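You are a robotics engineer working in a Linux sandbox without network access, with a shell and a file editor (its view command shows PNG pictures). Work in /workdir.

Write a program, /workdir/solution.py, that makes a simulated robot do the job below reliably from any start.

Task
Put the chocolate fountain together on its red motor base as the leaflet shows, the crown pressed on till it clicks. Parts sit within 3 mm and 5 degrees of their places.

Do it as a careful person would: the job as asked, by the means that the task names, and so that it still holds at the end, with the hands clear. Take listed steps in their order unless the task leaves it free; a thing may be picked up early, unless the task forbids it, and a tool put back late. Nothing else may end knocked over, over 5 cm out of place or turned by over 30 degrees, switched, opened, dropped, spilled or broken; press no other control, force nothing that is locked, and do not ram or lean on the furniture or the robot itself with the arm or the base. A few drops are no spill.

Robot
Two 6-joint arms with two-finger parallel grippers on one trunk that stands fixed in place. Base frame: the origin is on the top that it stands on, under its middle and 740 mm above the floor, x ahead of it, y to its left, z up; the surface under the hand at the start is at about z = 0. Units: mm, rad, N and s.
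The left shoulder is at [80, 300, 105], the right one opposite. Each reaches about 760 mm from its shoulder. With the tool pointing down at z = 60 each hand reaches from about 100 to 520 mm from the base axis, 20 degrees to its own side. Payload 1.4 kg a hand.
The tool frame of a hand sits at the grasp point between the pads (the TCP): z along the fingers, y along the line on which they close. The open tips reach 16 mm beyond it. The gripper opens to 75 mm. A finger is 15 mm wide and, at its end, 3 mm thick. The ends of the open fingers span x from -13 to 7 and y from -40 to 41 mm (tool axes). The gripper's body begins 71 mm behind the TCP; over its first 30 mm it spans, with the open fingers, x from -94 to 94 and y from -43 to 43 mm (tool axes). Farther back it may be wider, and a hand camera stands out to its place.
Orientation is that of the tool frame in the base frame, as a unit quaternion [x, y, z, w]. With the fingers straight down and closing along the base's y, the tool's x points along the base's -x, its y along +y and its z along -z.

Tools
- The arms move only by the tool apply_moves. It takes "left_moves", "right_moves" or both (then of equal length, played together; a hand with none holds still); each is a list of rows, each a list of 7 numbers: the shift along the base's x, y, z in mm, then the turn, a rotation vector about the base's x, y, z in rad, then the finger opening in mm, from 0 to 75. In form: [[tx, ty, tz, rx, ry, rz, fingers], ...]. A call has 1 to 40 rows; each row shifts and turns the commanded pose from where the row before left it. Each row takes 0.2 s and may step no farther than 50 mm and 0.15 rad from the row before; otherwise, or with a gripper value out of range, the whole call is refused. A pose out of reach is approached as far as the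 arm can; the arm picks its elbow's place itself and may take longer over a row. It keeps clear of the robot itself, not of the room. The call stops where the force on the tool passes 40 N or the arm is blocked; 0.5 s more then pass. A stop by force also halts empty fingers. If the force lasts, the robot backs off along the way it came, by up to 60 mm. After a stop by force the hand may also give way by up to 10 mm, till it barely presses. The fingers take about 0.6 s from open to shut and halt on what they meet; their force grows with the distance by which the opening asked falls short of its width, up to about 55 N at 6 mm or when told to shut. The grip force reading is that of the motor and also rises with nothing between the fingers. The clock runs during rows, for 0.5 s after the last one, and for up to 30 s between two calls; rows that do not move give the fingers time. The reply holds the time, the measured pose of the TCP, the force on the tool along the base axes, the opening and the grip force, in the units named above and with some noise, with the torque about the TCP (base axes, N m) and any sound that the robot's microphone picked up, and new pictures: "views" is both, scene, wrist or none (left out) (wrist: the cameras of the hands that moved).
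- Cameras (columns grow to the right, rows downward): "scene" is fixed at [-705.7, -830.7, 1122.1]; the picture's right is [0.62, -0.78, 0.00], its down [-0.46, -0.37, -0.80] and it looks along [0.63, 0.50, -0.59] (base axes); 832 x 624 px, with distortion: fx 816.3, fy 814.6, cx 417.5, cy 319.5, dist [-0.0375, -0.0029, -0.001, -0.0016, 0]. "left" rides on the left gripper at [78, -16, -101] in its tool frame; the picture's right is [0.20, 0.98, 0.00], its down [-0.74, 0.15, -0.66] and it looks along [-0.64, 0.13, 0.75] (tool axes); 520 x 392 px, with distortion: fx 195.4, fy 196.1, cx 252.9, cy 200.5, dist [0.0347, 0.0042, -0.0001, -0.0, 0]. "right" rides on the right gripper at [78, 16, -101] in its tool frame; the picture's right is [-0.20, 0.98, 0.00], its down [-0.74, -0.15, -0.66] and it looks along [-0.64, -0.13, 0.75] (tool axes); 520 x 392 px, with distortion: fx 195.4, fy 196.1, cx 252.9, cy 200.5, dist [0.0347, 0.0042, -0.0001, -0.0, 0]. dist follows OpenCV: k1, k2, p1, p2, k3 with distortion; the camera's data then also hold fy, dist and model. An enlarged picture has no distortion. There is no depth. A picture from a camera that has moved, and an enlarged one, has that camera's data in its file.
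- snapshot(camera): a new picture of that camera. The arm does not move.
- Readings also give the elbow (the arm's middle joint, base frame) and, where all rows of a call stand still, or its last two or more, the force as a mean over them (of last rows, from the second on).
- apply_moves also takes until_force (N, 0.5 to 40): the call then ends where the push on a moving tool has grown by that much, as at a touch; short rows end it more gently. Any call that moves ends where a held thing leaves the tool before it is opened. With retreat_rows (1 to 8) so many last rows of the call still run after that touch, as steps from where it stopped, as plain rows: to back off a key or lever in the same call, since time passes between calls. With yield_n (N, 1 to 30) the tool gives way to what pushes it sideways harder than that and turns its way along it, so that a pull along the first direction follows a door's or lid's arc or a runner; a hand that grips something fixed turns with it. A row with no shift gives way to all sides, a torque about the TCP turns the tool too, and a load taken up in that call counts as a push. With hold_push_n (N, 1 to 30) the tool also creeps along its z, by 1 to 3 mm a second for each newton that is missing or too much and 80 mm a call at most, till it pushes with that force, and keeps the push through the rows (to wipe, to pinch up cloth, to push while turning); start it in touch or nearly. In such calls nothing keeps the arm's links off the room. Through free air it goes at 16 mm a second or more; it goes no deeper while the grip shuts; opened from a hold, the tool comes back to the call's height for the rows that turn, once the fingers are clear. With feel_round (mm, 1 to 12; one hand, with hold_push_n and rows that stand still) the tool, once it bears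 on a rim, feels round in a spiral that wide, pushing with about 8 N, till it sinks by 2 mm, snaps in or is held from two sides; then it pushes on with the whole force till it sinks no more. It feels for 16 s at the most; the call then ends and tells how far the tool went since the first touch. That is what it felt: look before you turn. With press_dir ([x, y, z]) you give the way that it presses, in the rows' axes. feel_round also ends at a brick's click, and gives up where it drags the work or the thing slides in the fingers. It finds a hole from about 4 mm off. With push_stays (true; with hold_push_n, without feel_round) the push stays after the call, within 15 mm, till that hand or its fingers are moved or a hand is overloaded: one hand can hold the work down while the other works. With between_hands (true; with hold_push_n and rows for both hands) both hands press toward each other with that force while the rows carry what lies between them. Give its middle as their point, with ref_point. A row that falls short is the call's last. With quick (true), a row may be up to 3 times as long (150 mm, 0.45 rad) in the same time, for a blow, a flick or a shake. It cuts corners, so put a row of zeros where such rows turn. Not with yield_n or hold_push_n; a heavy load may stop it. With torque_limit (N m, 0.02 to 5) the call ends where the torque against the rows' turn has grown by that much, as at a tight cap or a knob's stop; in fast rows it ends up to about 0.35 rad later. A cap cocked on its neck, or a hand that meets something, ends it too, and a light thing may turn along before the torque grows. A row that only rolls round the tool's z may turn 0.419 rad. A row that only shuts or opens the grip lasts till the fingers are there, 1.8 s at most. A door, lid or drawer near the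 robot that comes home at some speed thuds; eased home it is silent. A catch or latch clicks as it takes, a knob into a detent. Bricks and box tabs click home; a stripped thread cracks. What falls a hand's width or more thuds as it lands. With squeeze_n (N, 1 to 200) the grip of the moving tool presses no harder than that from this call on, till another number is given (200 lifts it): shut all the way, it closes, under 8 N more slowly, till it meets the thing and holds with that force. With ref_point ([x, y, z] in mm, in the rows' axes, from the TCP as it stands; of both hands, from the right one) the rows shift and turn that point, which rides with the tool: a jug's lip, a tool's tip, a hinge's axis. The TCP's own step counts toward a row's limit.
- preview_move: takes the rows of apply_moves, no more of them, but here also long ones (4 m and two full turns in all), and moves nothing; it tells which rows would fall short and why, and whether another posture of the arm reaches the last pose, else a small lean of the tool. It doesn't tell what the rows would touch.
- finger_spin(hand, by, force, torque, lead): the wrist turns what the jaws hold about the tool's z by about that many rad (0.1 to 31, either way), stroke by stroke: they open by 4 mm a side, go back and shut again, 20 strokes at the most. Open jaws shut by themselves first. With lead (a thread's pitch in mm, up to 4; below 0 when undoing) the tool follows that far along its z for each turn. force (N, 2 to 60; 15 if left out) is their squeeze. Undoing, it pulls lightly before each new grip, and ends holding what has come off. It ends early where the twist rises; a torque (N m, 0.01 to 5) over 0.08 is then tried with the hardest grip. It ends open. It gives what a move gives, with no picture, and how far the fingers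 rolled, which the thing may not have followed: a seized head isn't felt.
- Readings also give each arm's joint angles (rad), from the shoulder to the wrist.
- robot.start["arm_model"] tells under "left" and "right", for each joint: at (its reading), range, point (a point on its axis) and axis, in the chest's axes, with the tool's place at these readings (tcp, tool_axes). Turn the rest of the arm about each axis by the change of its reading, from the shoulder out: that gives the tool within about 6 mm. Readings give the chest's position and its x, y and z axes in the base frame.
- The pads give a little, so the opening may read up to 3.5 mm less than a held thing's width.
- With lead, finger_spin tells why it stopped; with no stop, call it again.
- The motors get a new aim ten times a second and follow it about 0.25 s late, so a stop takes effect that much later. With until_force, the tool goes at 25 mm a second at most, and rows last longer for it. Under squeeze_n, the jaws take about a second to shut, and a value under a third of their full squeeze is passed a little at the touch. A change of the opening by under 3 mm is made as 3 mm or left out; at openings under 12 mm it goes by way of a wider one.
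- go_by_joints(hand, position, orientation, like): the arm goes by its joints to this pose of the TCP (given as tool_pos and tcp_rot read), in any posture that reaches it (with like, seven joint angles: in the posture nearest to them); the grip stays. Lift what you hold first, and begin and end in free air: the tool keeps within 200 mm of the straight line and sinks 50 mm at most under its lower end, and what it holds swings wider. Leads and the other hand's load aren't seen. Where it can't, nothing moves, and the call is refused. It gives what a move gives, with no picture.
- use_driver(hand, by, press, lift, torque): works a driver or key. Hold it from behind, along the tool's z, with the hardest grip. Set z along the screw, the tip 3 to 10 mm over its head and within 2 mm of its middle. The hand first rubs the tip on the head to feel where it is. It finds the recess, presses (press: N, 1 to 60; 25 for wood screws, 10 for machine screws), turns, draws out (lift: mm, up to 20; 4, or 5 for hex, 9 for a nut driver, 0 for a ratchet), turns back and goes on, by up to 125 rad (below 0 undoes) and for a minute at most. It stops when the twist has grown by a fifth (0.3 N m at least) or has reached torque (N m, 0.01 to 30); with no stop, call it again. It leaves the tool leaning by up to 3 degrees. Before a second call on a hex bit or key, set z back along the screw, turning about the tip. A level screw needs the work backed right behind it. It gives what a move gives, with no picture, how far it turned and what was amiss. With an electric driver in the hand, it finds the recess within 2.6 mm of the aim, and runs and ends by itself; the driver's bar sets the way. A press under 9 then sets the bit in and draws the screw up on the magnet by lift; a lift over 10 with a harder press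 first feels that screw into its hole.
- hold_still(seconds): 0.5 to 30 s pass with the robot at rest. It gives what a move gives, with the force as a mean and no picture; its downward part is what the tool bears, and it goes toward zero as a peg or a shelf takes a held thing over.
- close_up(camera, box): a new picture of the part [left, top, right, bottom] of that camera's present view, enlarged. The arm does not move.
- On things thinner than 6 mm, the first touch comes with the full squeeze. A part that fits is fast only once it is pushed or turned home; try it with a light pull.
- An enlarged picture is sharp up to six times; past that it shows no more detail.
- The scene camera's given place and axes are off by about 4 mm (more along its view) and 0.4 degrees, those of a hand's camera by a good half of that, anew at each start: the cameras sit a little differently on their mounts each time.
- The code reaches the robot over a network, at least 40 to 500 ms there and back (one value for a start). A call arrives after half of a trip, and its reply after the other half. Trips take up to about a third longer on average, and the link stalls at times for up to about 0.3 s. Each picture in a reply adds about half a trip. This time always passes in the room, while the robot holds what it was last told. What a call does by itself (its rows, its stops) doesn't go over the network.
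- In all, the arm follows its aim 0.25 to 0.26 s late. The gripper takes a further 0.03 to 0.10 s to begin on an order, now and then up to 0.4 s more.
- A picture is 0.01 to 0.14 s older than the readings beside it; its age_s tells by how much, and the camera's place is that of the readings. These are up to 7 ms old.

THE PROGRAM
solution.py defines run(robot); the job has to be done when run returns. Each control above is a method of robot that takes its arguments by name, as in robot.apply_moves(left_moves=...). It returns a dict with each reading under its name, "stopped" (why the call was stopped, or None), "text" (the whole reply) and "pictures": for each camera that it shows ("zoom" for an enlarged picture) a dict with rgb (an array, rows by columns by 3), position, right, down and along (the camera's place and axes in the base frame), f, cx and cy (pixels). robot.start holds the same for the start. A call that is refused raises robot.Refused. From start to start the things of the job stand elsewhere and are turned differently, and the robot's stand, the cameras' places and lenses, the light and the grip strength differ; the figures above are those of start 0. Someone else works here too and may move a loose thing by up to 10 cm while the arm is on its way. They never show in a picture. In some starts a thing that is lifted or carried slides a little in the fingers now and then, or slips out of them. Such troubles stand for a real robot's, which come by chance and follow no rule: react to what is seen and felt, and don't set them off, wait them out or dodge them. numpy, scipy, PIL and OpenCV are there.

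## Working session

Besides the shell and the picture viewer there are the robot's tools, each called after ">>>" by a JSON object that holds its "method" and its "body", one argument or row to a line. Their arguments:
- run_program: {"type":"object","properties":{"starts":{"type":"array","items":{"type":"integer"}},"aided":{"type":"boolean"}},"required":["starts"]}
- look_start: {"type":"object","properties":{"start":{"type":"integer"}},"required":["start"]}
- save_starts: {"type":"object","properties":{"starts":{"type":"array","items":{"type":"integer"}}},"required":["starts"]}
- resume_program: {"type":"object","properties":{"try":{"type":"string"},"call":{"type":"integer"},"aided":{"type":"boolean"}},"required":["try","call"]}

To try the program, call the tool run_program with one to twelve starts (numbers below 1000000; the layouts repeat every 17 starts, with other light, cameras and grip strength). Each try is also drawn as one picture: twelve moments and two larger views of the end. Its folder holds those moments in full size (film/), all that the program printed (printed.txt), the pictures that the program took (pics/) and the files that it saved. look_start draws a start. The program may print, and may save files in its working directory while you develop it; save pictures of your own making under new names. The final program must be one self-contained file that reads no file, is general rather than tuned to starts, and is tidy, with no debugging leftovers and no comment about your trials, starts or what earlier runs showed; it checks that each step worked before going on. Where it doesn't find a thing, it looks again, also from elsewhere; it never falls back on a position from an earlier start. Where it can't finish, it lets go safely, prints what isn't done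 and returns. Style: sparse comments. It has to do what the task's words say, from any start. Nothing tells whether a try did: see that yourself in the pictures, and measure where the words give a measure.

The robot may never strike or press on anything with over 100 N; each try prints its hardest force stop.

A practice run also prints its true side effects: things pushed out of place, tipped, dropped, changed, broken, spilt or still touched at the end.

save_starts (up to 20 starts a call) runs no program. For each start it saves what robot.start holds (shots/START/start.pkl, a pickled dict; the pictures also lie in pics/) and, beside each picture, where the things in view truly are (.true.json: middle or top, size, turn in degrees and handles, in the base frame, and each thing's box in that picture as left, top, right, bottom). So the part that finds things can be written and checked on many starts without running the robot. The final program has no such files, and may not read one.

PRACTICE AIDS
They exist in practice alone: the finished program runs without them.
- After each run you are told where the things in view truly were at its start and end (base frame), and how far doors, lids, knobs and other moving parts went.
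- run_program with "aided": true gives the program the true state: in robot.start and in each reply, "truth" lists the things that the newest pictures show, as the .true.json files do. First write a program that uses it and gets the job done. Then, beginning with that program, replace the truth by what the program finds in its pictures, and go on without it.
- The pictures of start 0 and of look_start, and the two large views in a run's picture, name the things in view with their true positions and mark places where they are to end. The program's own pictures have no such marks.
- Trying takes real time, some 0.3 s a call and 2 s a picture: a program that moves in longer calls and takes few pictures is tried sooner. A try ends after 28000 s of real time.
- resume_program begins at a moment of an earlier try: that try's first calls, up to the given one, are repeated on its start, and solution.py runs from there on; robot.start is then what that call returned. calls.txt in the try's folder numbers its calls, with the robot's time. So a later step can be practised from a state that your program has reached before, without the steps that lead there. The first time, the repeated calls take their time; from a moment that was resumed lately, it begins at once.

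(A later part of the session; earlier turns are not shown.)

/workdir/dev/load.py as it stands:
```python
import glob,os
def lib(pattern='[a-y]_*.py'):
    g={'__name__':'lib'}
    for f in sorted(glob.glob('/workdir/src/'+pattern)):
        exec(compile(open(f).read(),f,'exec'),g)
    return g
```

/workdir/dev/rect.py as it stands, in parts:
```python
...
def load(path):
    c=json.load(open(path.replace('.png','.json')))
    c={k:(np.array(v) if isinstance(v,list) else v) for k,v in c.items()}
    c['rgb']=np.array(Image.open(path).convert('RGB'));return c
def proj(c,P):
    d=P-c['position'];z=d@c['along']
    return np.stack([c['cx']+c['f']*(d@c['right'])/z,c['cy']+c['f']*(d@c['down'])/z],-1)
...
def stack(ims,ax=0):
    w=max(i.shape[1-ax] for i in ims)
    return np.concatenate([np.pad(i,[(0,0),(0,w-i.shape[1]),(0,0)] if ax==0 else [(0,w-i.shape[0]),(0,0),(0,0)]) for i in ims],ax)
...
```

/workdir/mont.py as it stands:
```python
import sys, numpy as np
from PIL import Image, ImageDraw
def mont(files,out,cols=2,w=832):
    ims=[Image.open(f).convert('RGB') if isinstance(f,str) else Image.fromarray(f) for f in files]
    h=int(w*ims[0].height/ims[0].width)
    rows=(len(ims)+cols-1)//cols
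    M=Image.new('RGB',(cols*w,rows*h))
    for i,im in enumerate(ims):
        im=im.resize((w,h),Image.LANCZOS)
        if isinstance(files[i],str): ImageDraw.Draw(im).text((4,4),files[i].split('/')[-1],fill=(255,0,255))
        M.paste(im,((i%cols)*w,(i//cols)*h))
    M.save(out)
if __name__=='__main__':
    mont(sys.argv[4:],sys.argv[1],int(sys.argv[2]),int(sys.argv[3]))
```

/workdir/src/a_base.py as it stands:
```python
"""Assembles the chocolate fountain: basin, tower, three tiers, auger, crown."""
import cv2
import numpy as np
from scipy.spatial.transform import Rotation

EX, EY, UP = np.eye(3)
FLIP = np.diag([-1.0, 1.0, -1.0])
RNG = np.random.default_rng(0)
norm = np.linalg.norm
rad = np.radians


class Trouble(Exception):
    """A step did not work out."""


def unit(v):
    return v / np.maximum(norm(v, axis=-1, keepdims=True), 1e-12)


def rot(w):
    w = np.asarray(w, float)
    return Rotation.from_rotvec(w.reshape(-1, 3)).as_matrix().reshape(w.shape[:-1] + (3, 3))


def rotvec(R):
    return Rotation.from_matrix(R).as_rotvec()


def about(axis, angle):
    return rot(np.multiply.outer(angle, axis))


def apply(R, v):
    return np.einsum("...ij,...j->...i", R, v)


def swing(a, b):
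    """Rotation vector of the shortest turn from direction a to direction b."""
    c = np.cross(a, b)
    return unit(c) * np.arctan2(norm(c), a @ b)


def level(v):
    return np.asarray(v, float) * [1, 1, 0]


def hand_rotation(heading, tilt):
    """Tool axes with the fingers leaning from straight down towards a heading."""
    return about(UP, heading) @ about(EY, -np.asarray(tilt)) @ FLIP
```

View /workdir/pics/a.png

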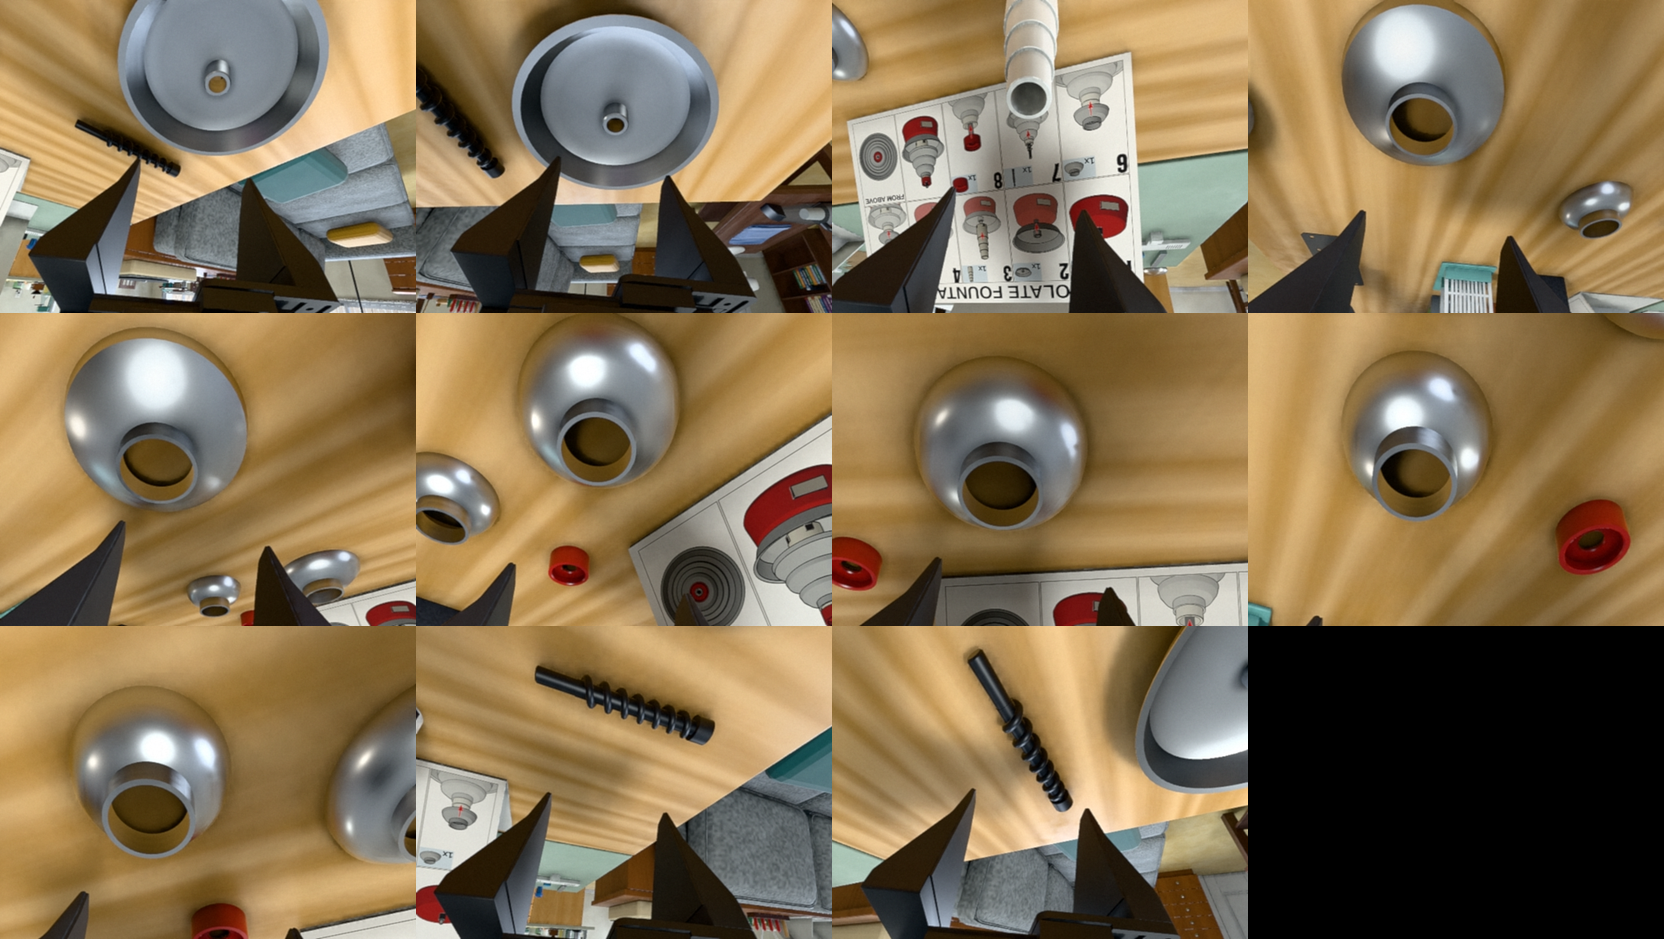

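View /workdir/pics/b.png

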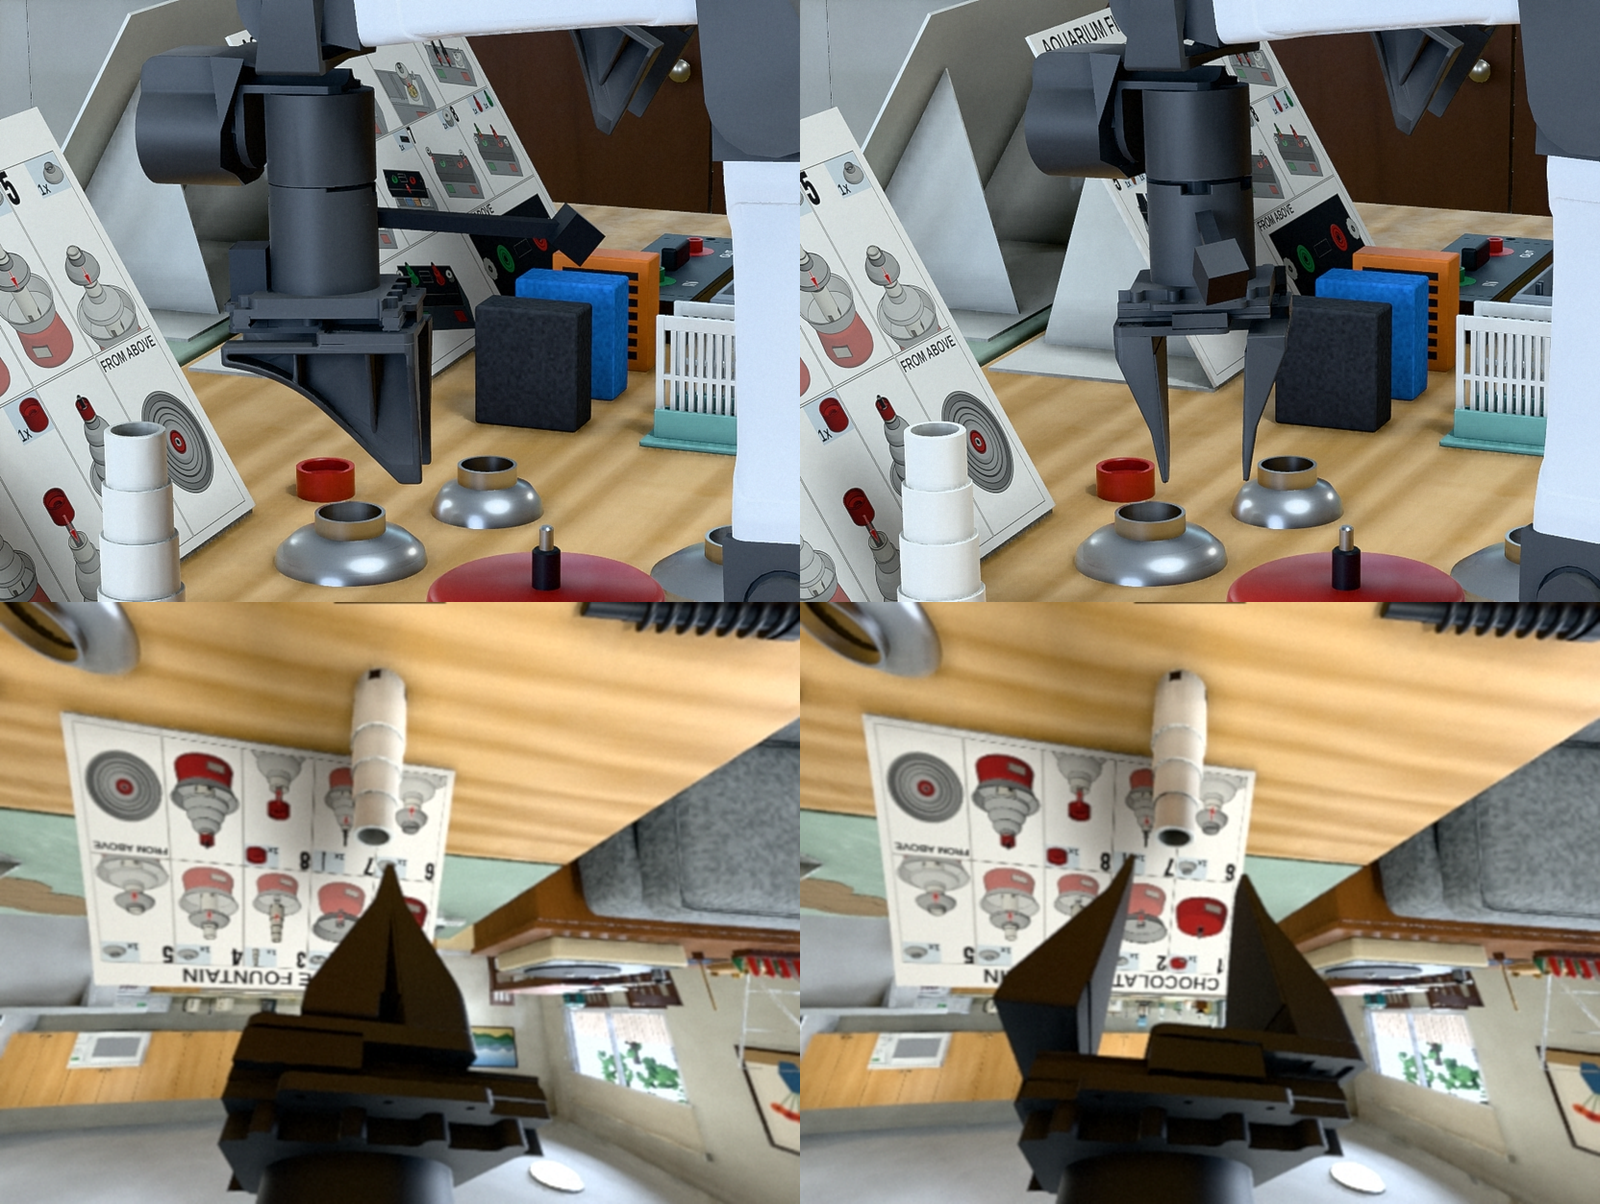

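View /workdir/pics/c.png

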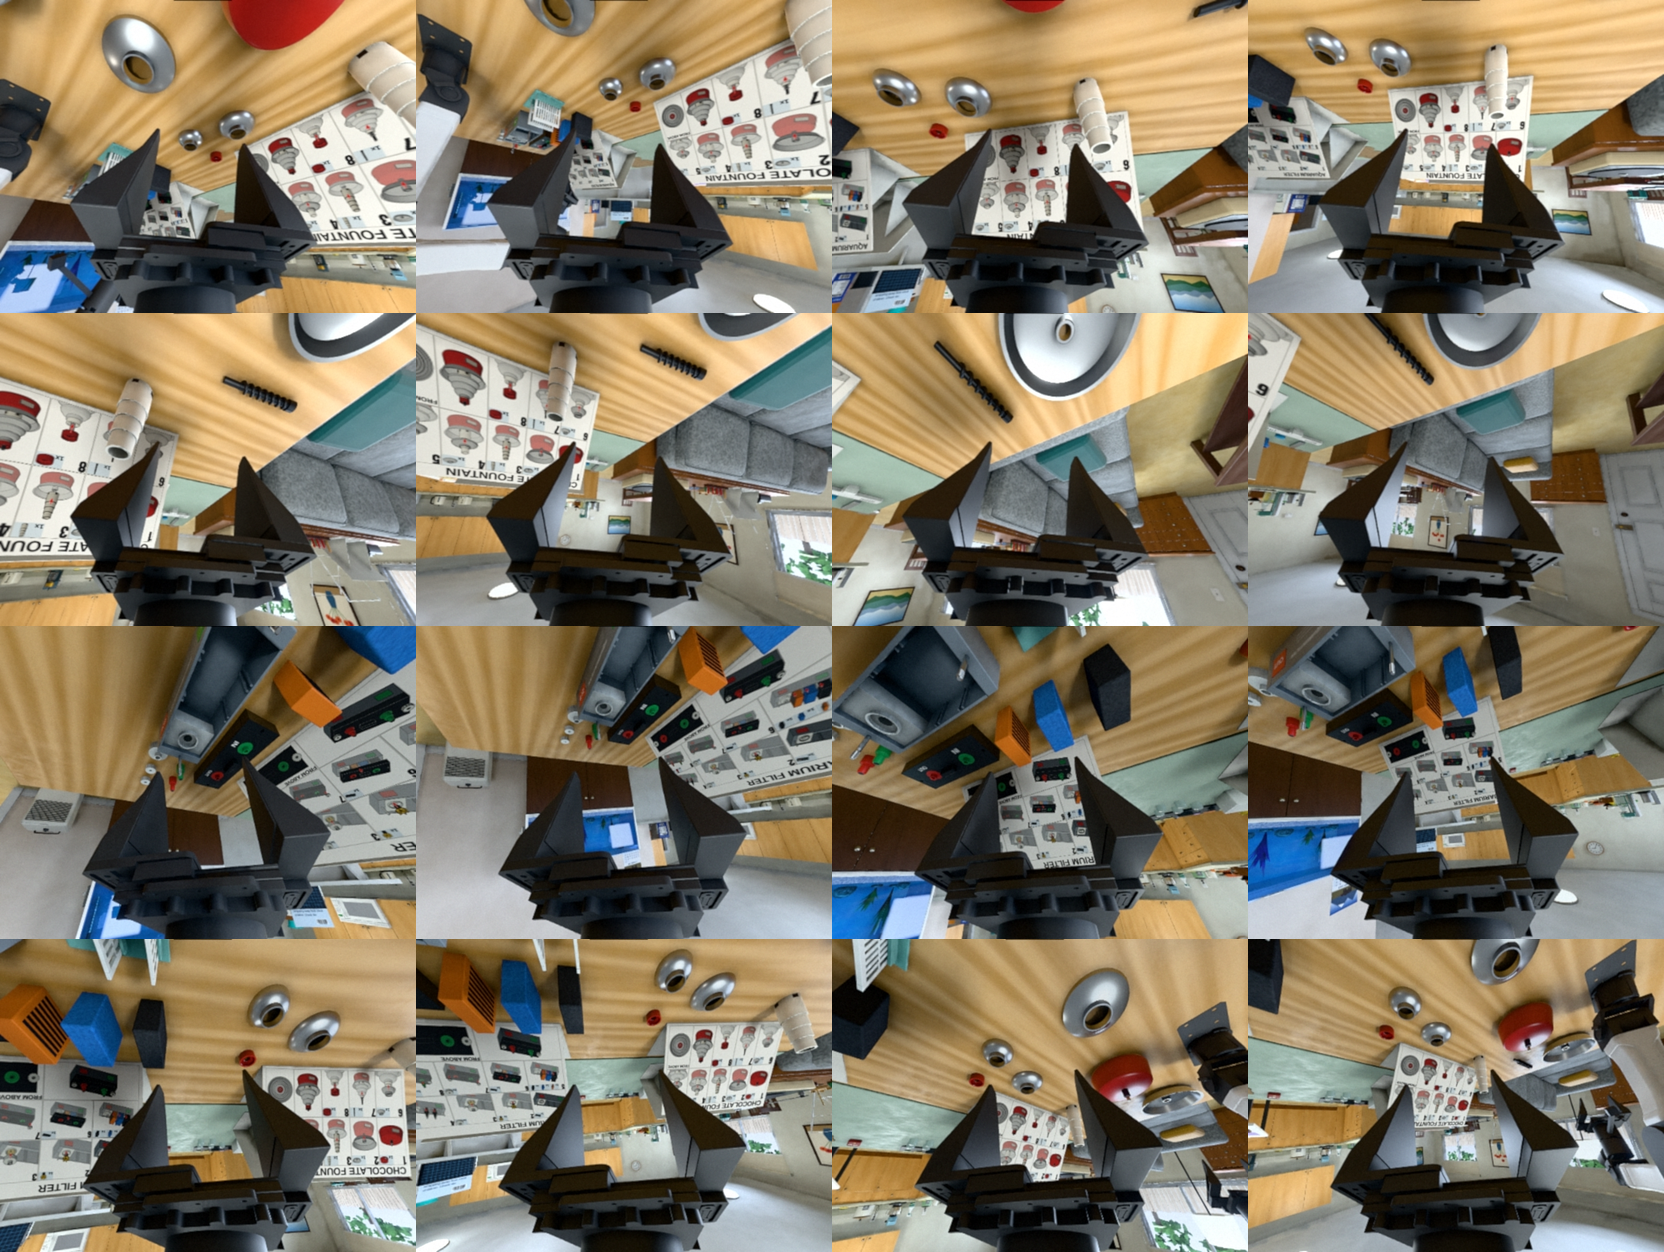

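```bash
cd /workdir; cat > src/b_shapes.py <<'EOF'
class Shape:
    """A turned part: its section as (radius, height), anticlockwise; a third entry marks a crisp edge."""

    def __init__(self, *section, bare=None):
        self.rz = np.array([v[:2] for v in section], float)
        self.crisp = np.array([len(v) > 2 for v in section])
        self.step = np.roll(self.rz, -1, 0) - self.rz
        self.normal = unit(self.step[:, ::-1] * [1, -1])
        self.radius, self.height = self.rz.max(0)

    def contour(self, rho, h, spacing):
        """Points, tangents and outward directions of the edges seen from (rho, 0, h)."""
        rows = []
        for i, (r, z) in enumerate(self.rz):
            before, after = self.normal[i - 1], self.normal[i]
            if r > 0:
                n = max(int(2 * np.pi * r / spacing), 12)
                phi = (np.arange(n) + 0.5) * 2 * np.pi / n
                f0, f1 = (m[0] * (rho * np.cos(phi) - r) + m[1] * (h - z) > 0 for m in (before, after))
                phi = phi[(f0 != f1) | (f0 & self.crisp[i])]
                rows.append(np.broadcast_arrays(r, z, phi, 0, 1, 0, *unit(before + after)))
            length = norm(self.step[i])
            if after[0] > 0.05 and length > 3:
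                cos = (r - after[1] * (h - z) / after[0]) / rho
                if abs(cos) < 0.97:
                    n = max(int(length / spacing), 1)
                    rr, zz = (self.rz[i] + np.outer((np.arange(n) + 0.5) / n, self.step[i])).T
                    dr, dz = self.step[i] / length
                    for phi in (np.arccos(cos), -np.arccos(cos)):
                        rows.append(np.broadcast_arrays(rr, zz, phi, dr, 0, dz, *after))
        r, z, phi, tr, tp, tz, nr, nz = np.hstack([np.array(row, float) for row in rows])
        c, s = np.cos(phi), np.sin(phi)
        return (np.c_[r * c, r * s, z], np.c_[tr * c - tp * s, tr * s + tp * c, tz], np.c_[nr * c, nr * s, nz])

    def blocks(self, X, D):
        """Which of the sight lines X + t D (0 < t < 1) meet the part."""
        (nr, nz), c = self.normal.T, (self.normal * self.rz).sum(1)
        dd, xd, xx = ((a[:, :2] * b[:, :2]).sum(1)[:, None] for a, b in ((D, D), (X, D), (X, X)))
        u, v = c - nz * X[:, 2:], -nz * D[:, 2:]
        A, B, C = nr ** 2 * dd - v * v, nr ** 2 * xd - u * v, nr ** 2 * xx - u * u
        root = np.sqrt(np.maximum(B * B - A * C, 0))
        hit = np.zeros(len(X), bool)
        for t in (-B + root, -B - root):
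            t = t / np.where(np.abs(A) < 1e-9, 1e-9, A)
            r = np.sqrt(np.maximum(dd * t * t + 2 * xd * t + xx, 0)) - self.rz[:, 0]
            z = X[:, 2:] + t * D[:, 2:] - self.rz[:, 1]
            s = (r * self.step[:, 0] + z * self.step[:, 1]) / (self.step ** 2).sum(1)
            hit |= ((t > 0) & (t < 1) & (s >= 0) & (s <= 1) & (np.abs(r * nr + z * nz) < 0.02)).any(1)
        return hit


def tier_shape(bore, *dome):
    return Shape(*dome, (bore + 2.3, 21, 1), (bore + 2.3, 33, 1), (bore, 33, 1), (bore, 19, 1),
                 (dome[-1][0] - 1, dome[-1][1] - 2), (dome[0][0] - 2, 0))


SHAPES = {
    "base": Shape((0, 0), (66, 0), (66, 3), (70, 3), (74, 10), (66, 62), (62, 66), (8, 66, 1), (8, 86.5), (6.5, 88),
                  (4, 88, 1), (4, 99.5), (2.5, 101), (0, 101)),
    "basin": Shape((8.7, 0, 1), (71, 0), (83, 32), (87, 33), (87, 34.5, 1), (81.5, 33, 1), (70, 3, 1), (12.8, 3, 1),
                   (12.8, 18.5), (11.3, 20), (8.7, 20, 1)),
    "tower": Shape((13.5, 0, 1), (24.5, 0, 1), (24.5, 62, 1), (22, 62), (22, 94, 1), (19.5, 94), (19.5, 124, 1),
                   (17, 124), (17, 154, 1), (13.5, 154, 1)),
    "large": tier_shape(22.7, (60, 0, 1), (58, 8), (42, 17)),
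    "medium": tier_shape(20.2, (49, 0, 1), (46.5, 8), (35.5, 18)),
    "small": tier_shape(17.7, (38, 0, 1), (35.5, 8), (29, 18)),
    "auger": Shape((4.7, 0, 1), (11, 0, 1), (11, 16, 1), (6, 16), (6, 160, 1), (0, 160), (0, 14), (4.7, 14)),
    "crown": Shape((17.5, 0), (20, 0, 1), (20, 20, 1), (16, 20, 1), (16, 12), (8, 12, 1), (8, 9), (17.5, 9)),
}


class Body:
    """A part in space: the middle of its underside and the direction of its axis."""

    def __init__(self, name, foot, axis=UP):
        self.name, self.shape = name, SHAPES[name]
        self.foot, self.axis = np.array(foot, float), unit(np.array(axis, float))

    def at(self, height):
        return self.foot + height * self.axis

    @property
    def middle(self):
        return self.at(self.shape.height / 2)

    def moved(self, R=np.eye(3), shift=0.0, pivot=0.0):
        return Body(self.name, R @ (self.foot - pivot) + pivot + shift, R @ self.axis)

    def frame(self, eye):
        side = unit(np.cross(self.axis, eye - self.foot + 1e-6))
        return np.array([np.cross(side, self.axis), side, self.axis])

    def contour(self, eye, spacing):
        F = self.frame(eye)
        rho, _, h = F @ (eye - self.foot)
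        points, tangents, outward = self.shape.contour(rho, h, spacing)
        return points @ F + self.foot, tangents @ F, outward @ F

    def blocks(self, X, eye):
        F = self.frame(eye)
        return self.shape.blocks((X - self.foot) @ F.T, (eye - X) @ F.T)


class Hull:
    """A convex piece of the robot that may hide things."""

    def __init__(self, corners):
        self.planes = ConvexHull(corners).equations

    def blocks(self, X, eye):
        n, c = self.planes[:, :3], self.planes[:, 3]
        rate = (eye - X) @ n.T
        t = -(X @ n.T + c) / np.where(np.abs(rate) < 1e-9, 1e-9, rate)
        return np.where(rate < 0, t, 0).max(1, initial=0) < np.where(rate >= 0, t, 1).min(1, initial=1)


class Balls:
    def __init__(self, centres, radii):
        self.centres, self.radii = centres, radii

    def blocks(self, X, eye):
        d = X - eye
        c = self.centres - eye
        t = np.clip(d @ c.T / (d * d).sum(1)[:, None], 0, 1)
        return ((c * c).sum(1) - 2 * t * (d @ c.T) + t * t * (d * d).sum(1)[:, None] < self.radii ** 2).any(1)


EOF
sed -i 's/^from scipy.spatial.transform import Rotation/from scipy.spatial import ConvexHull\nfrom scipy.spatial.transform import Rotation/' src/a_base.py
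cat > src/d_vision.py <<'EOF'
class View:
    """A picture with its camera and the things that may block its sight."""
    BINS = 8

    def __init__(self, picture, blockers=()):
        self.rgb = np.asarray(picture["rgb"])
        self.eye = np.array(picture["position"], float)
        self.axes = np.array([picture[k] for k in ("right", "down", "along")], float)
        self.f = np.array([picture["f"], picture.get("fy", picture["f"])], float)
        self.centre = np.array([picture["cx"], picture["cy"]], float)
        self.dist = np.array(picture.get("dist", np.zeros(5)), float)
        self.size = np.array(self.rgb.shape[1::-1])
        self.image = (255 * (self.rgb / 255.0) ** 0.7).astype(np.float32)
        self.blockers = list(blockers)
        self.maps = {}

    def project(self, P):
        c = (P - self.eye) @ self.axes.T
        xy = np.clip(c[..., :2] / np.maximum(c[..., 2:], 1e-6), -2, 2)
        x, y = xy[..., 0], xy[..., 1]
        k1, k2, p1, p2, k3 = self.dist
        r2 = x * x + y * y
        g = 1 + r2 * (k1 + r2 * (k2 + r2 * k3))
        uv = np.stack([x * g + 2 * p1 * x * y + p2 * (r2 + 2 * x * x), y * g + p1 * (r2 + 2 * y * y) + 2 * p2 * x * y], -1)
        return np.where(c[..., 2:] > 1, uv * self.f + self.centre, -1e4)

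    def inside(self, uv, border=3):
        return ((uv > border) & (uv < self.size - 1 - border)).all(-1)

    def sees(self, P, others=()):
        seen = self.inside(self.project(P))
        for b in [*self.blockers, *others]:
            if seen.any():
                seen[seen] = ~b.blocks(P[seen], self.eye)
        return seen

    def scale(self, point):
        """Pixels per millimetre at a point."""
        return self.f[0] / max((point - self.eye) @ self.axes[2], 20)

    def sample(self, image, uv):
        flat = uv.reshape(-1, uv.shape[-2], 2).astype(np.float32)
        out = cv2.remap(image, flat[..., 0], flat[..., 1], cv2.INTER_LINEAR, borderMode=cv2.BORDER_REPLICATE)
        return out.reshape(uv.shape[:-1] + image.shape[2:])

    def edge_map(self, tolerance):
        """For each direction, how near a pixel lies to an edge of that direction, less what is usual around it."""
        if "thin" not in self.maps:
            smooth = cv2.GaussianBlur(self.image, (0, 0), 0.8)
            gx, gy = (cv2.Sobel(smooth, -1, *d) / 8 for d in ((1, 0), (0, 1)))
            xx, xy, yy = (gx * gx).mean(2), (gx * gy).mean(2), (gy * gy).mean(2)
            angle, power = np.arctan2(2 * xy, xx - yy) / 2, np.hypot(2 * xy, xx - yy)
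            grid = np.mgrid[:self.size[1], :self.size[0]][::-1].transpose(1, 2, 0)
            step = np.stack([np.cos(angle), np.sin(angle)], -1)
            ridge = power >= np.maximum(self.sample(power, grid + step), self.sample(power, grid - step))
            strength = ridge * power / (power + 16)
            self.maps["thin"] = [(strength * np.cos(angle - k * np.pi / self.BINS) ** 8).astype(np.float32)
                                 for k in range(self.BINS)]
        if tolerance not in self.maps:
            layers = []
            for thin in self.maps["thin"]:
                near = cv2.GaussianBlur(cv2.dilate(thin, np.ones((tolerance + 1,) * 2)), (0, 0), 0.4 * tolerance)
                layers.append(near - 0.7 * cv2.blur(near, (6 * tolerance + 1,) * 2))
            self.maps[tolerance] = np.array(layers)
        return self.maps[tolerance]

    def edge_score(self, uv, normals, tolerance):
        k = np.round(np.arctan2(normals[:, 1], normals[:, 0]) * self.BINS / np.pi).astype(int) % self.BINS
        u, v = (np.clip(np.rint(uv[..., i]).astype(int), 0, self.size[i] - 1) for i in (0, 1))
        return self.edge_map(tolerance)[k, v, u] * self.inside(uv, 1)


class Outline:
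    """The visible edges of some bodies in a view, and how they shift as the bodies move about a pivot."""

    def __init__(self, view, bodies, others, pivot, pitch):
        parts = [b.contour(view.eye, pitch / view.scale(b.middle)) for b in bodies]
        P, T, N = (np.vstack(a) for a in zip(*parts))
        seen = view.sees(P + 0.25 * N, [*bodies, *others])
        self.points, T = P[seen], T[seen]
        self.uv = view.project(self.points)
        slope = np.stack([(view.project(self.points + 0.01 * e) - self.uv) * 100 for e in np.eye(3)], -1)
        self.tangent = unit(apply(slope, T))
        self.normal = self.tangent[:, ::-1] * [1, -1]
        self.motion = np.concatenate([slope, np.cross((self.points - pivot)[:, None], slope)], -1)
        self.across = np.einsum("ni,nij->nj", self.normal, self.motion)

    def edges(self, view, reach):
        """Offsets and strengths of the edges in the picture along each normal."""
        d = np.arange(-reach - 2, reach + 2.1, 0.5)
        uv = self.uv[:, None] + d[:, None] * self.normal[:, None]
        line = sum(view.sample(view.image, uv + t * self.tangent[:, None]) for t in (-1.5, 0, 1.5)) / 3
        line = cv2.GaussianBlur(line, (7, 1), 1.2)
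        g = norm(line[:, 2:] - line[:, :-2], axis=2) / np.sqrt(3)
        a, b, c = g[:, :-2], g[:, 1:-1], g[:, 2:]
        offset = d[2:-2] + 0.25 * np.clip((a - c) / np.minimum(a - 2 * b + c, -1e-6), -2, 2)
        shoulder = cv2.dilate(g, np.ones((1, 9)))[:, 1:-1]
        return offset, ((b >= a) & (b > c) & (b > 0.45 * shoulder)) * b * b / (b * b + 9)


class Match:
    """Bodies fitted to a view: their twist from the guess, its information, and the share of edges found."""

    def __init__(self, guess, pivot, twist, info=None, score=0.0, count=0):
        self.guess, self.pivot, self.twist, self.info, self.score, self.count = guess, pivot, twist, info, score, count
        self.bodies = [self.carry(b) for b in guess]

    def carry(self, body):
        return body.moved(rot(self.twist[3:]), self.twist[:3], self.pivot)


def polish(view, bodies, others, pivot, prior, twist):
    """Pulls the outline onto the nearest edges."""
    for width in (2.5, 1.5, 1.0):
        line = Outline(view, Match(bodies, pivot, twist).bodies, others, pivot + twist[:3], 3.0)
        if len(line.uv) < 12:
            return Match(bodies, pivot, twist, np.zeros((6, 6)))
        offset, strength = line.edges(view, 2 * width + 1)
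        rows, step = np.arange(len(offset)), np.zeros(6)
        for _ in range(5):
            weights = strength * np.exp(-0.5 * ((offset - (line.across @ step)[:, None]) / (0.7 * width)) ** 2)
            pick = weights.argmax(1)
            weight = weights[rows, pick]
            info = line.across.T @ (weight[:, None] * line.across) * 0.5
            step = np.linalg.solve(info + prior, line.across.T @ (weight * offset[rows, pick]) * 0.5 - prior @ twist)
        twist = np.r_[twist[:3] + step[:3], rotvec(rot(step[3:]) @ rot(twist[3:]))]
    return Match(bodies, pivot, twist, info, weight.mean(), len(weight))


def fit(view, bodies, spread, others=(), pivot=None):
    """Fits bodies as one rigid thing; spread holds the doubt in their shift and their turn about the pivot."""
    pivot = bodies[0].middle if pivot is None else pivot
    cov = np.diag(np.square(spread)) if np.ndim(spread) == 1 else spread
    prior = np.linalg.inv(cov)
    pitch = max(3.0, max(b.shape.radius * view.scale(b.middle) for b in bodies) / 9)
    line = Outline(view, bodies, others, pivot, pitch)
    if len(line.uv) < 12:
        return Match(bodies, pivot, np.zeros(6), np.zeros((6, 6)))
    extent = np.sqrt(np.einsum("ni,ij,nj->n", line.across, cov, line.across).mean())
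    seeds = [np.zeros(6)]
    if extent > 1.5:
        twists = RNG.multivariate_normal(np.zeros(6), cov, 3000)
        stiffness = line.across.T @ line.across / len(line.uv)
        for tolerance in [t for t in (16, 8, 4) if t < extent / 1.5] + [2, 2]:
            uv = line.uv + (twists @ line.motion.reshape(-1, 6).T).reshape(len(twists), -1, 2)
            score = view.edge_score(uv, line.normal, tolerance).mean(1) - 0.003 * ((twists @ prior) * twists).sum(1)
            best = twists[np.argsort(-score)[:60]]
            jitter = np.linalg.inv(stiffness / (0.45 * tolerance) ** 2 + 4 * prior)
            twists = np.vstack([best, np.repeat(best, 20, 0) + RNG.multivariate_normal(np.zeros(6), jitter, 1200)])
        seeds = [best[0]]
        for t in best:
            if len(seeds) < 3 and all((t - s) @ stiffness @ (t - s) > 4 for s in seeds):
                seeds.append(t)
        seeds.append(np.zeros(6))
    matches = [polish(view, bodies, others, pivot, prior, s) for s in seeds]
    most = max(m.count for m in matches) or 1
    best = max(matches, key=lambda m: m.score * min(1, 1.3 * m.count / most) - 0.002 * m.twist @ prior @ m.twist)
    return polish(view, bodies, others, pivot, prior, best.twist)


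FINGER = np.array([(7, 0, 17), (-11, 0, 17), (7, 4, 17), (-11, 4, 17), (8, -1, -58), (8, 26, -58), (-70, -1, -58),
                   (-70, 26, -58), (8, 24, -42), (-60, 0, -35)], float)
PALM = np.array([(x, y, z) for x in (-94, 10) for y in (-46, 46) for z in (-57, -190)], float)


def hand_hulls(p, R, opening):
    fingers = [(FINGER + [0, opening / 2, 0]) * [1, s, 1] for s in (1, -1)]
    return [Hull(corners @ R.T + p) for corners in fingers + [PALM]]


EOF
cat > dev/util.py <<'EOF'
import sys,pickle,json,time
sys.path.insert(0,'/workdir');sys.path.insert(0,'/workdir/dev')
from load import lib
from mont import mont
G=lib()
globals().update({k:v for k,v in G.items() if k[:2]!='__'})
from PIL import Image
np.set_printoptions(precision=2,suppress=True,linewidth=170)
NAMES={'fountain motor base':'base','fountain basin':'basin','fountain tower':'tower','large fountain tier':'large','medium fountain tier':'medium','small fountain tier':'small','fountain auger':'auger','fountain crown':'crown'}
def truth_bodies(T):
    out={}
    for t in T:
        if t['name'] in NAMES:
            n=NAMES[t['name']];c=np.array(t['centre'])
            if n=='auger' and t['tilt']>80:
                y=rad(t['yaw']);a=np.array([np.sin(y),-np.cos(y),0]);out[n]=Body(n,c-80*a,a)
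            else: out[n]=Body(n,[c[0],c[1],t['foot_top_z'][0]])
    return out
def pose(r,s): return np.array(r[s+'_tool_pos']),Rotation.from_quat(r[s+'_tcp_rot']).as_matrix()
def draw(view,bodies,others=(),z=2,im=None,col=(0,255,0),pitch=3.):
    if im is None: im=cv2.resize(view.rgb,None,fx=z,fy=z,interpolation=cv2.INTER_CUBIC)
    L=Outline(view,bodies,others,np.zeros(3),pitch)
    for u in L.uv: cv2.circle(im,tuple(np.rint(((u+.5)*z-.5)*16).astype(int)),14,col,-1,cv2.LINE_AA,4)
    return im
EOF
cat > dev/t1.py <<'EOF'
from util import *
ims=[]
for s in (14,3,7):
  D=pickle.load(open(f'/workdir/runs/006_start{s}/log.pkl','rb'))
  B=truth_bodies(D['start']['truth'])
  for e in D['log']:
    if e['kind'] in NAMES:
        p,R=pose(e['r'],e['side'])
        v=View(e['zoom'],hand_hulls(p,R,75)); b=B[NAMES[e['kind']]]
        t=time.time()
        m=fit(v,[b],[6,6,6,.05,.05,.05],pivot=p)
        print(s,e['side'],b.name,'score %.2f'%m.score,m.count,m.twist[:3],np.degrees(m.twist[3:]),'%.2fs'%(time.time()-t))
        if s==3: ims.append(draw(v,m.bodies,z=1))
mont(ims[:16],'/workdir/pics/a.png',4,440)
EOF
cd dev; python t1.py
```

```text
14 left basin score 0.64 600 [ 0.44 19.96 10.25] [ 1.47 -4.37  0.11] 0.26s
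14 left basin score 0.40 739 [-0.25 15.35  5.76] [ 5.   -4.86 -0.04] 0.25s
14 left tower score 0.65 323 [ 8.99 -0.32  3.81] [-3.8  -3.39  0.  ] 0.20s
14 left large score 0.50 457 [ -9.93 -13.93   9.77] [-7.45  2.98 -0.03] 0.20s
14 left large score 0.41 551 [ -5.83 -16.44   9.83] [-7.56  3.83 -0.01] 0.21s
14 left medium score 0.59 497 [  0.94 -13.18   7.36] [-4.85 -0.69 -0.1 ] 0.20s
14 left medium score 0.59 551 [  4.87 -12.71   4.07] [-5.8  -1.15  0.05] 0.23s
14 left small score 0.67 502 [ -3.38 -15.3   10.33] [-5.8   0.79 -0.08] 0.23s
14 left small score 0.63 535 [  0.13 -17.53   6.76] [-6.33  0.15  0.07] 0.22s
14 left auger score 0.70 200 [7.08 8.28 4.14] [ 1.51 -4.25  4.64] 0.24s
14 left auger score 0.50 211 [9.37 7.98 2.28] [ 3.21 -3.39  4.72] 0.20s
14 right large score 0.72 474 [-5.23 15.36 11.66] [ 4.55 -0.9   0.07] 0.23s
14 right large score 0.76 503 [-5.79 17.74  9.01] [ 4.2  -0.85  0.  ] 0.24s
14 right medium score 0.64 492 [ 1.9  11.19 10.35] [ 3.25 -2.11 -0.02] 0.21s
14 right small score 0.70 531 [2.54 7.87 8.5 ] [ 2.85 -2.86  0.05] 0.23s
14 right small score 0.69 512 [ 3.16 10.17  5.77] [ 1.99 -2.65  0.01] 0.22s
14 right crown score 0.67 578 [1.67 6.18 8.61] [ 2.35 -3.62  0.02] 0.27s
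14 right crown score 0.66 564 [3.65 7.87 5.99] [ 2.03 -3.51  0.01] 0.24s
3 left base score 0.75 235 [  1.73 -13.69   5.17] [-1.44 -1.21 -0.05] 0.16s
3 left base score 0.74 279 [  3.77 -12.19   4.42] [-1.78 -1.13 -0.01] 0.16s
3 left large score 0.48 460 [-3.66 -8.01  9.74] [-4.65 -1.03 -0.02] 0.21s
3 left large score 0.70 531 [ -3.79 -13.52  10.09] [-2.79 -1.29  0.01] 0.23s
3 left auger score 0.64 206 [ 4.31 -0.69  1.8 ] [ 0.89 -2.5   1.03] 0.21s
3 left auger score 0.58 208 [ 5.27 -3.    0.05] [ 2.91 -2.55  1.62] 0.24s
3 right base score 0.88 210 [  7.59 -10.    -2.09] [-0.43  2.63 -0.05] 0.20s
3 right base score 0.83 275 [ 5.2  -9.74  0.31] [-0.92  2.81  0.01] 0.20s
3 right medium score 0.75 482 [ 3.02 -1.69 -3.92] [ 2.02  2.14 -0.  ] 0.20s
3 right medium score 0.76 553 [ 2.88  0.78 -2.75] [ 2.05  2.51 -0.02] 0.23s
3 right small score 0.76 482 [ 2.96 -2.35 -4.3 ] [ 1.57  2.11 -0.02] 0.22s
3 right small score 0.78 546 [ 2.05 -1.58 -2.28] [ 1.48  2.4  -0.02] 0.23s
3 right crown score 0.69 596 [ 2.12 -0.75 -3.93] [1.37 1.79 0.  ] 0.28s
3 right crown score 0.70 596 [ 1.44 -0.68 -2.49] [ 1.91  2.1  -0.01] 0.28s
7 left basin score 0.62 567 [-10.92  -6.92   9.33] [-5.46  2.34 -0.06] 0.24s
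7 left basin score 0.62 646 [ -7.19 -13.7    7.59] [-5.77  1.21 -0.02] 0.26s
7 left auger score 0.61 158 [ -0.03 -14.07   1.13] [-3.65  0.79  5.57] 0.21s
7 left auger score 0.68 218 [ 2.69 -8.66  3.17] [-5.21 -0.67  5.63] 0.23s
7 right base score 0.91 215 [ 7.45 -9.18 -4.27] [-2.85  3.08 -0.04] 0.18s
7 right base score 0.81 282 [ 6.94 -7.3  -2.78] [-2.13  2.94 -0.01] 0.20s
7 right basin score 0.68 565 [  7.61 -14.41   2.66] [-2.65 -0.24 -0.1 ] 0.23s
7 right basin score 0.69 672 [ 11.51 -11.65   4.45] [-2.54  1.16 -0.13] 0.26s
7 right tower score 0.84 223 [ 3.13  4.44 -3.6 ] [0.48 4.17 0.  ] 0.21s
7 right tower score 0.79 401 [ 3.81  5.47 -1.45] [0.73 3.18 0.  ] 0.24s
7 right large score 0.84 457 [ 1.86 -1.79 -4.11] [-1.53  3.54 -0.01] 0.18s
7 right large score 0.80 516 [ 2.28 -1.05 -2.14] [-0.75  3.3   0.  ] 0.22s
7 right small score 0.77 486 [ 3.13  0.97 -3.5 ] [-0.63  3.92 -0.  ] 0.21s
7 right crown score 0.70 596 [ 2.35 -5.09 -3.34] [-2.08  3.04 -0.05] 0.26s
7 right crown score 0.69 605 [ 3.28 -5.12 -1.59] [-1.41  2.93 -0.01] 0.29s
```

View /workdir/pics/a.png

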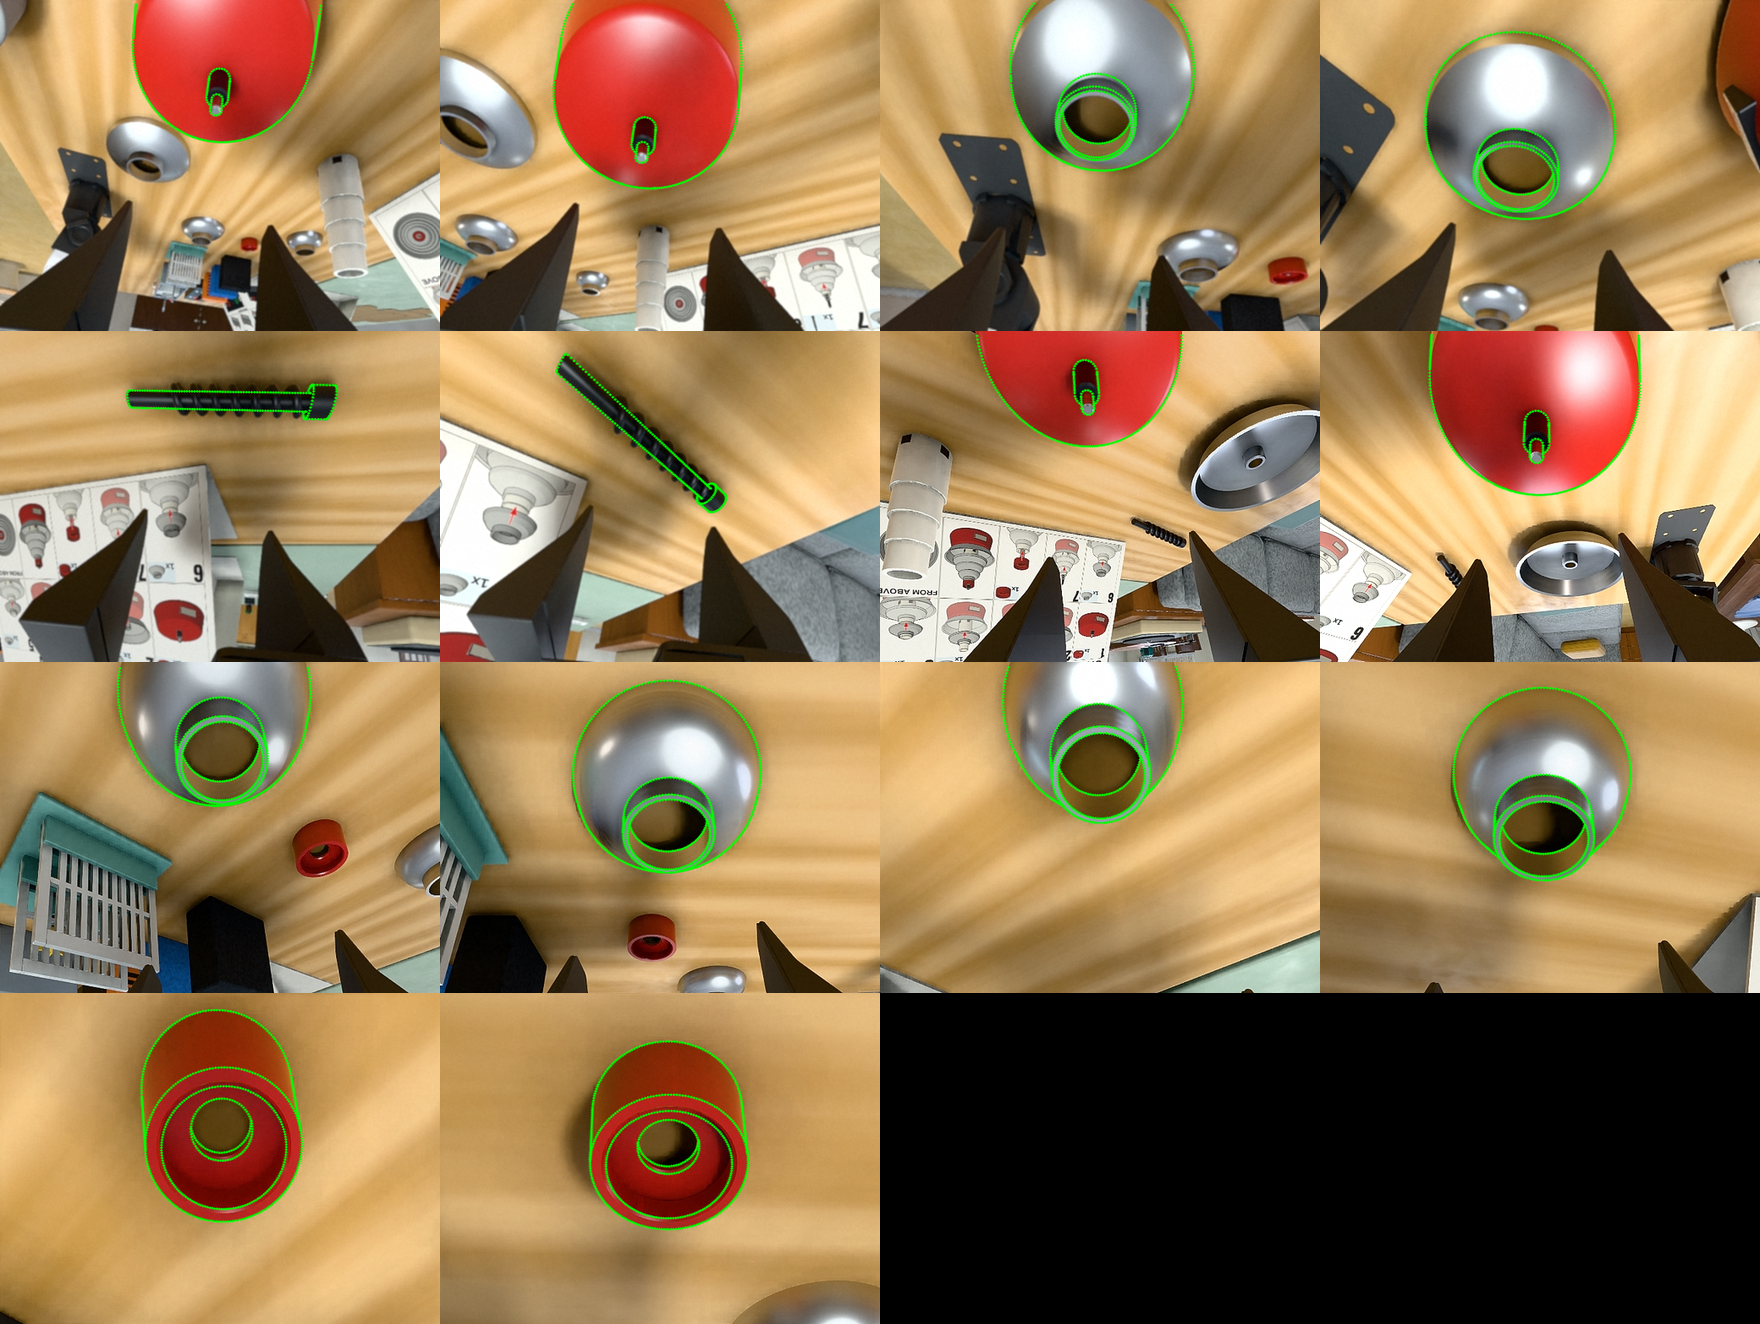

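```bash
cd /workdir; cp solution.py dev/exp_gather.py; cat > solution.py <<'EOF'
import numpy as np,pickle
def proj(c, p):
    d=np.array(p)-c['position']
    x,y,z=d@c['right'],d@c['down'],d@c['along']
    return c['cx']+c['f']*x/z, c['cy']+c['f']*y/z, c['f']/z
def run(robot):
    c=robot.start['pictures']['scene']; log=[]
    for t in robot.start['truth']:
        if 'fountain' in t['name'] and 'leaflet' not in t['name']:
            u,v,s=proj(c,t['centre'])
            w=max(69,max(t['size'])*s*.85)
            u=np.clip(u,w,832-w);v=np.clip(v,w*.75,624-w*.75)
            log.append(dict(kind=t['name'],zoom=robot.close_up(camera='scene',box=[int(u-w),int(v-w*.75),int(u+w),int(v+w*.75)])['pictures']['zoom']))
    pickle.dump(dict(start=robot.start,log=log),open('log.pkl','wb'))
EOF
```

```text
(no output)
```

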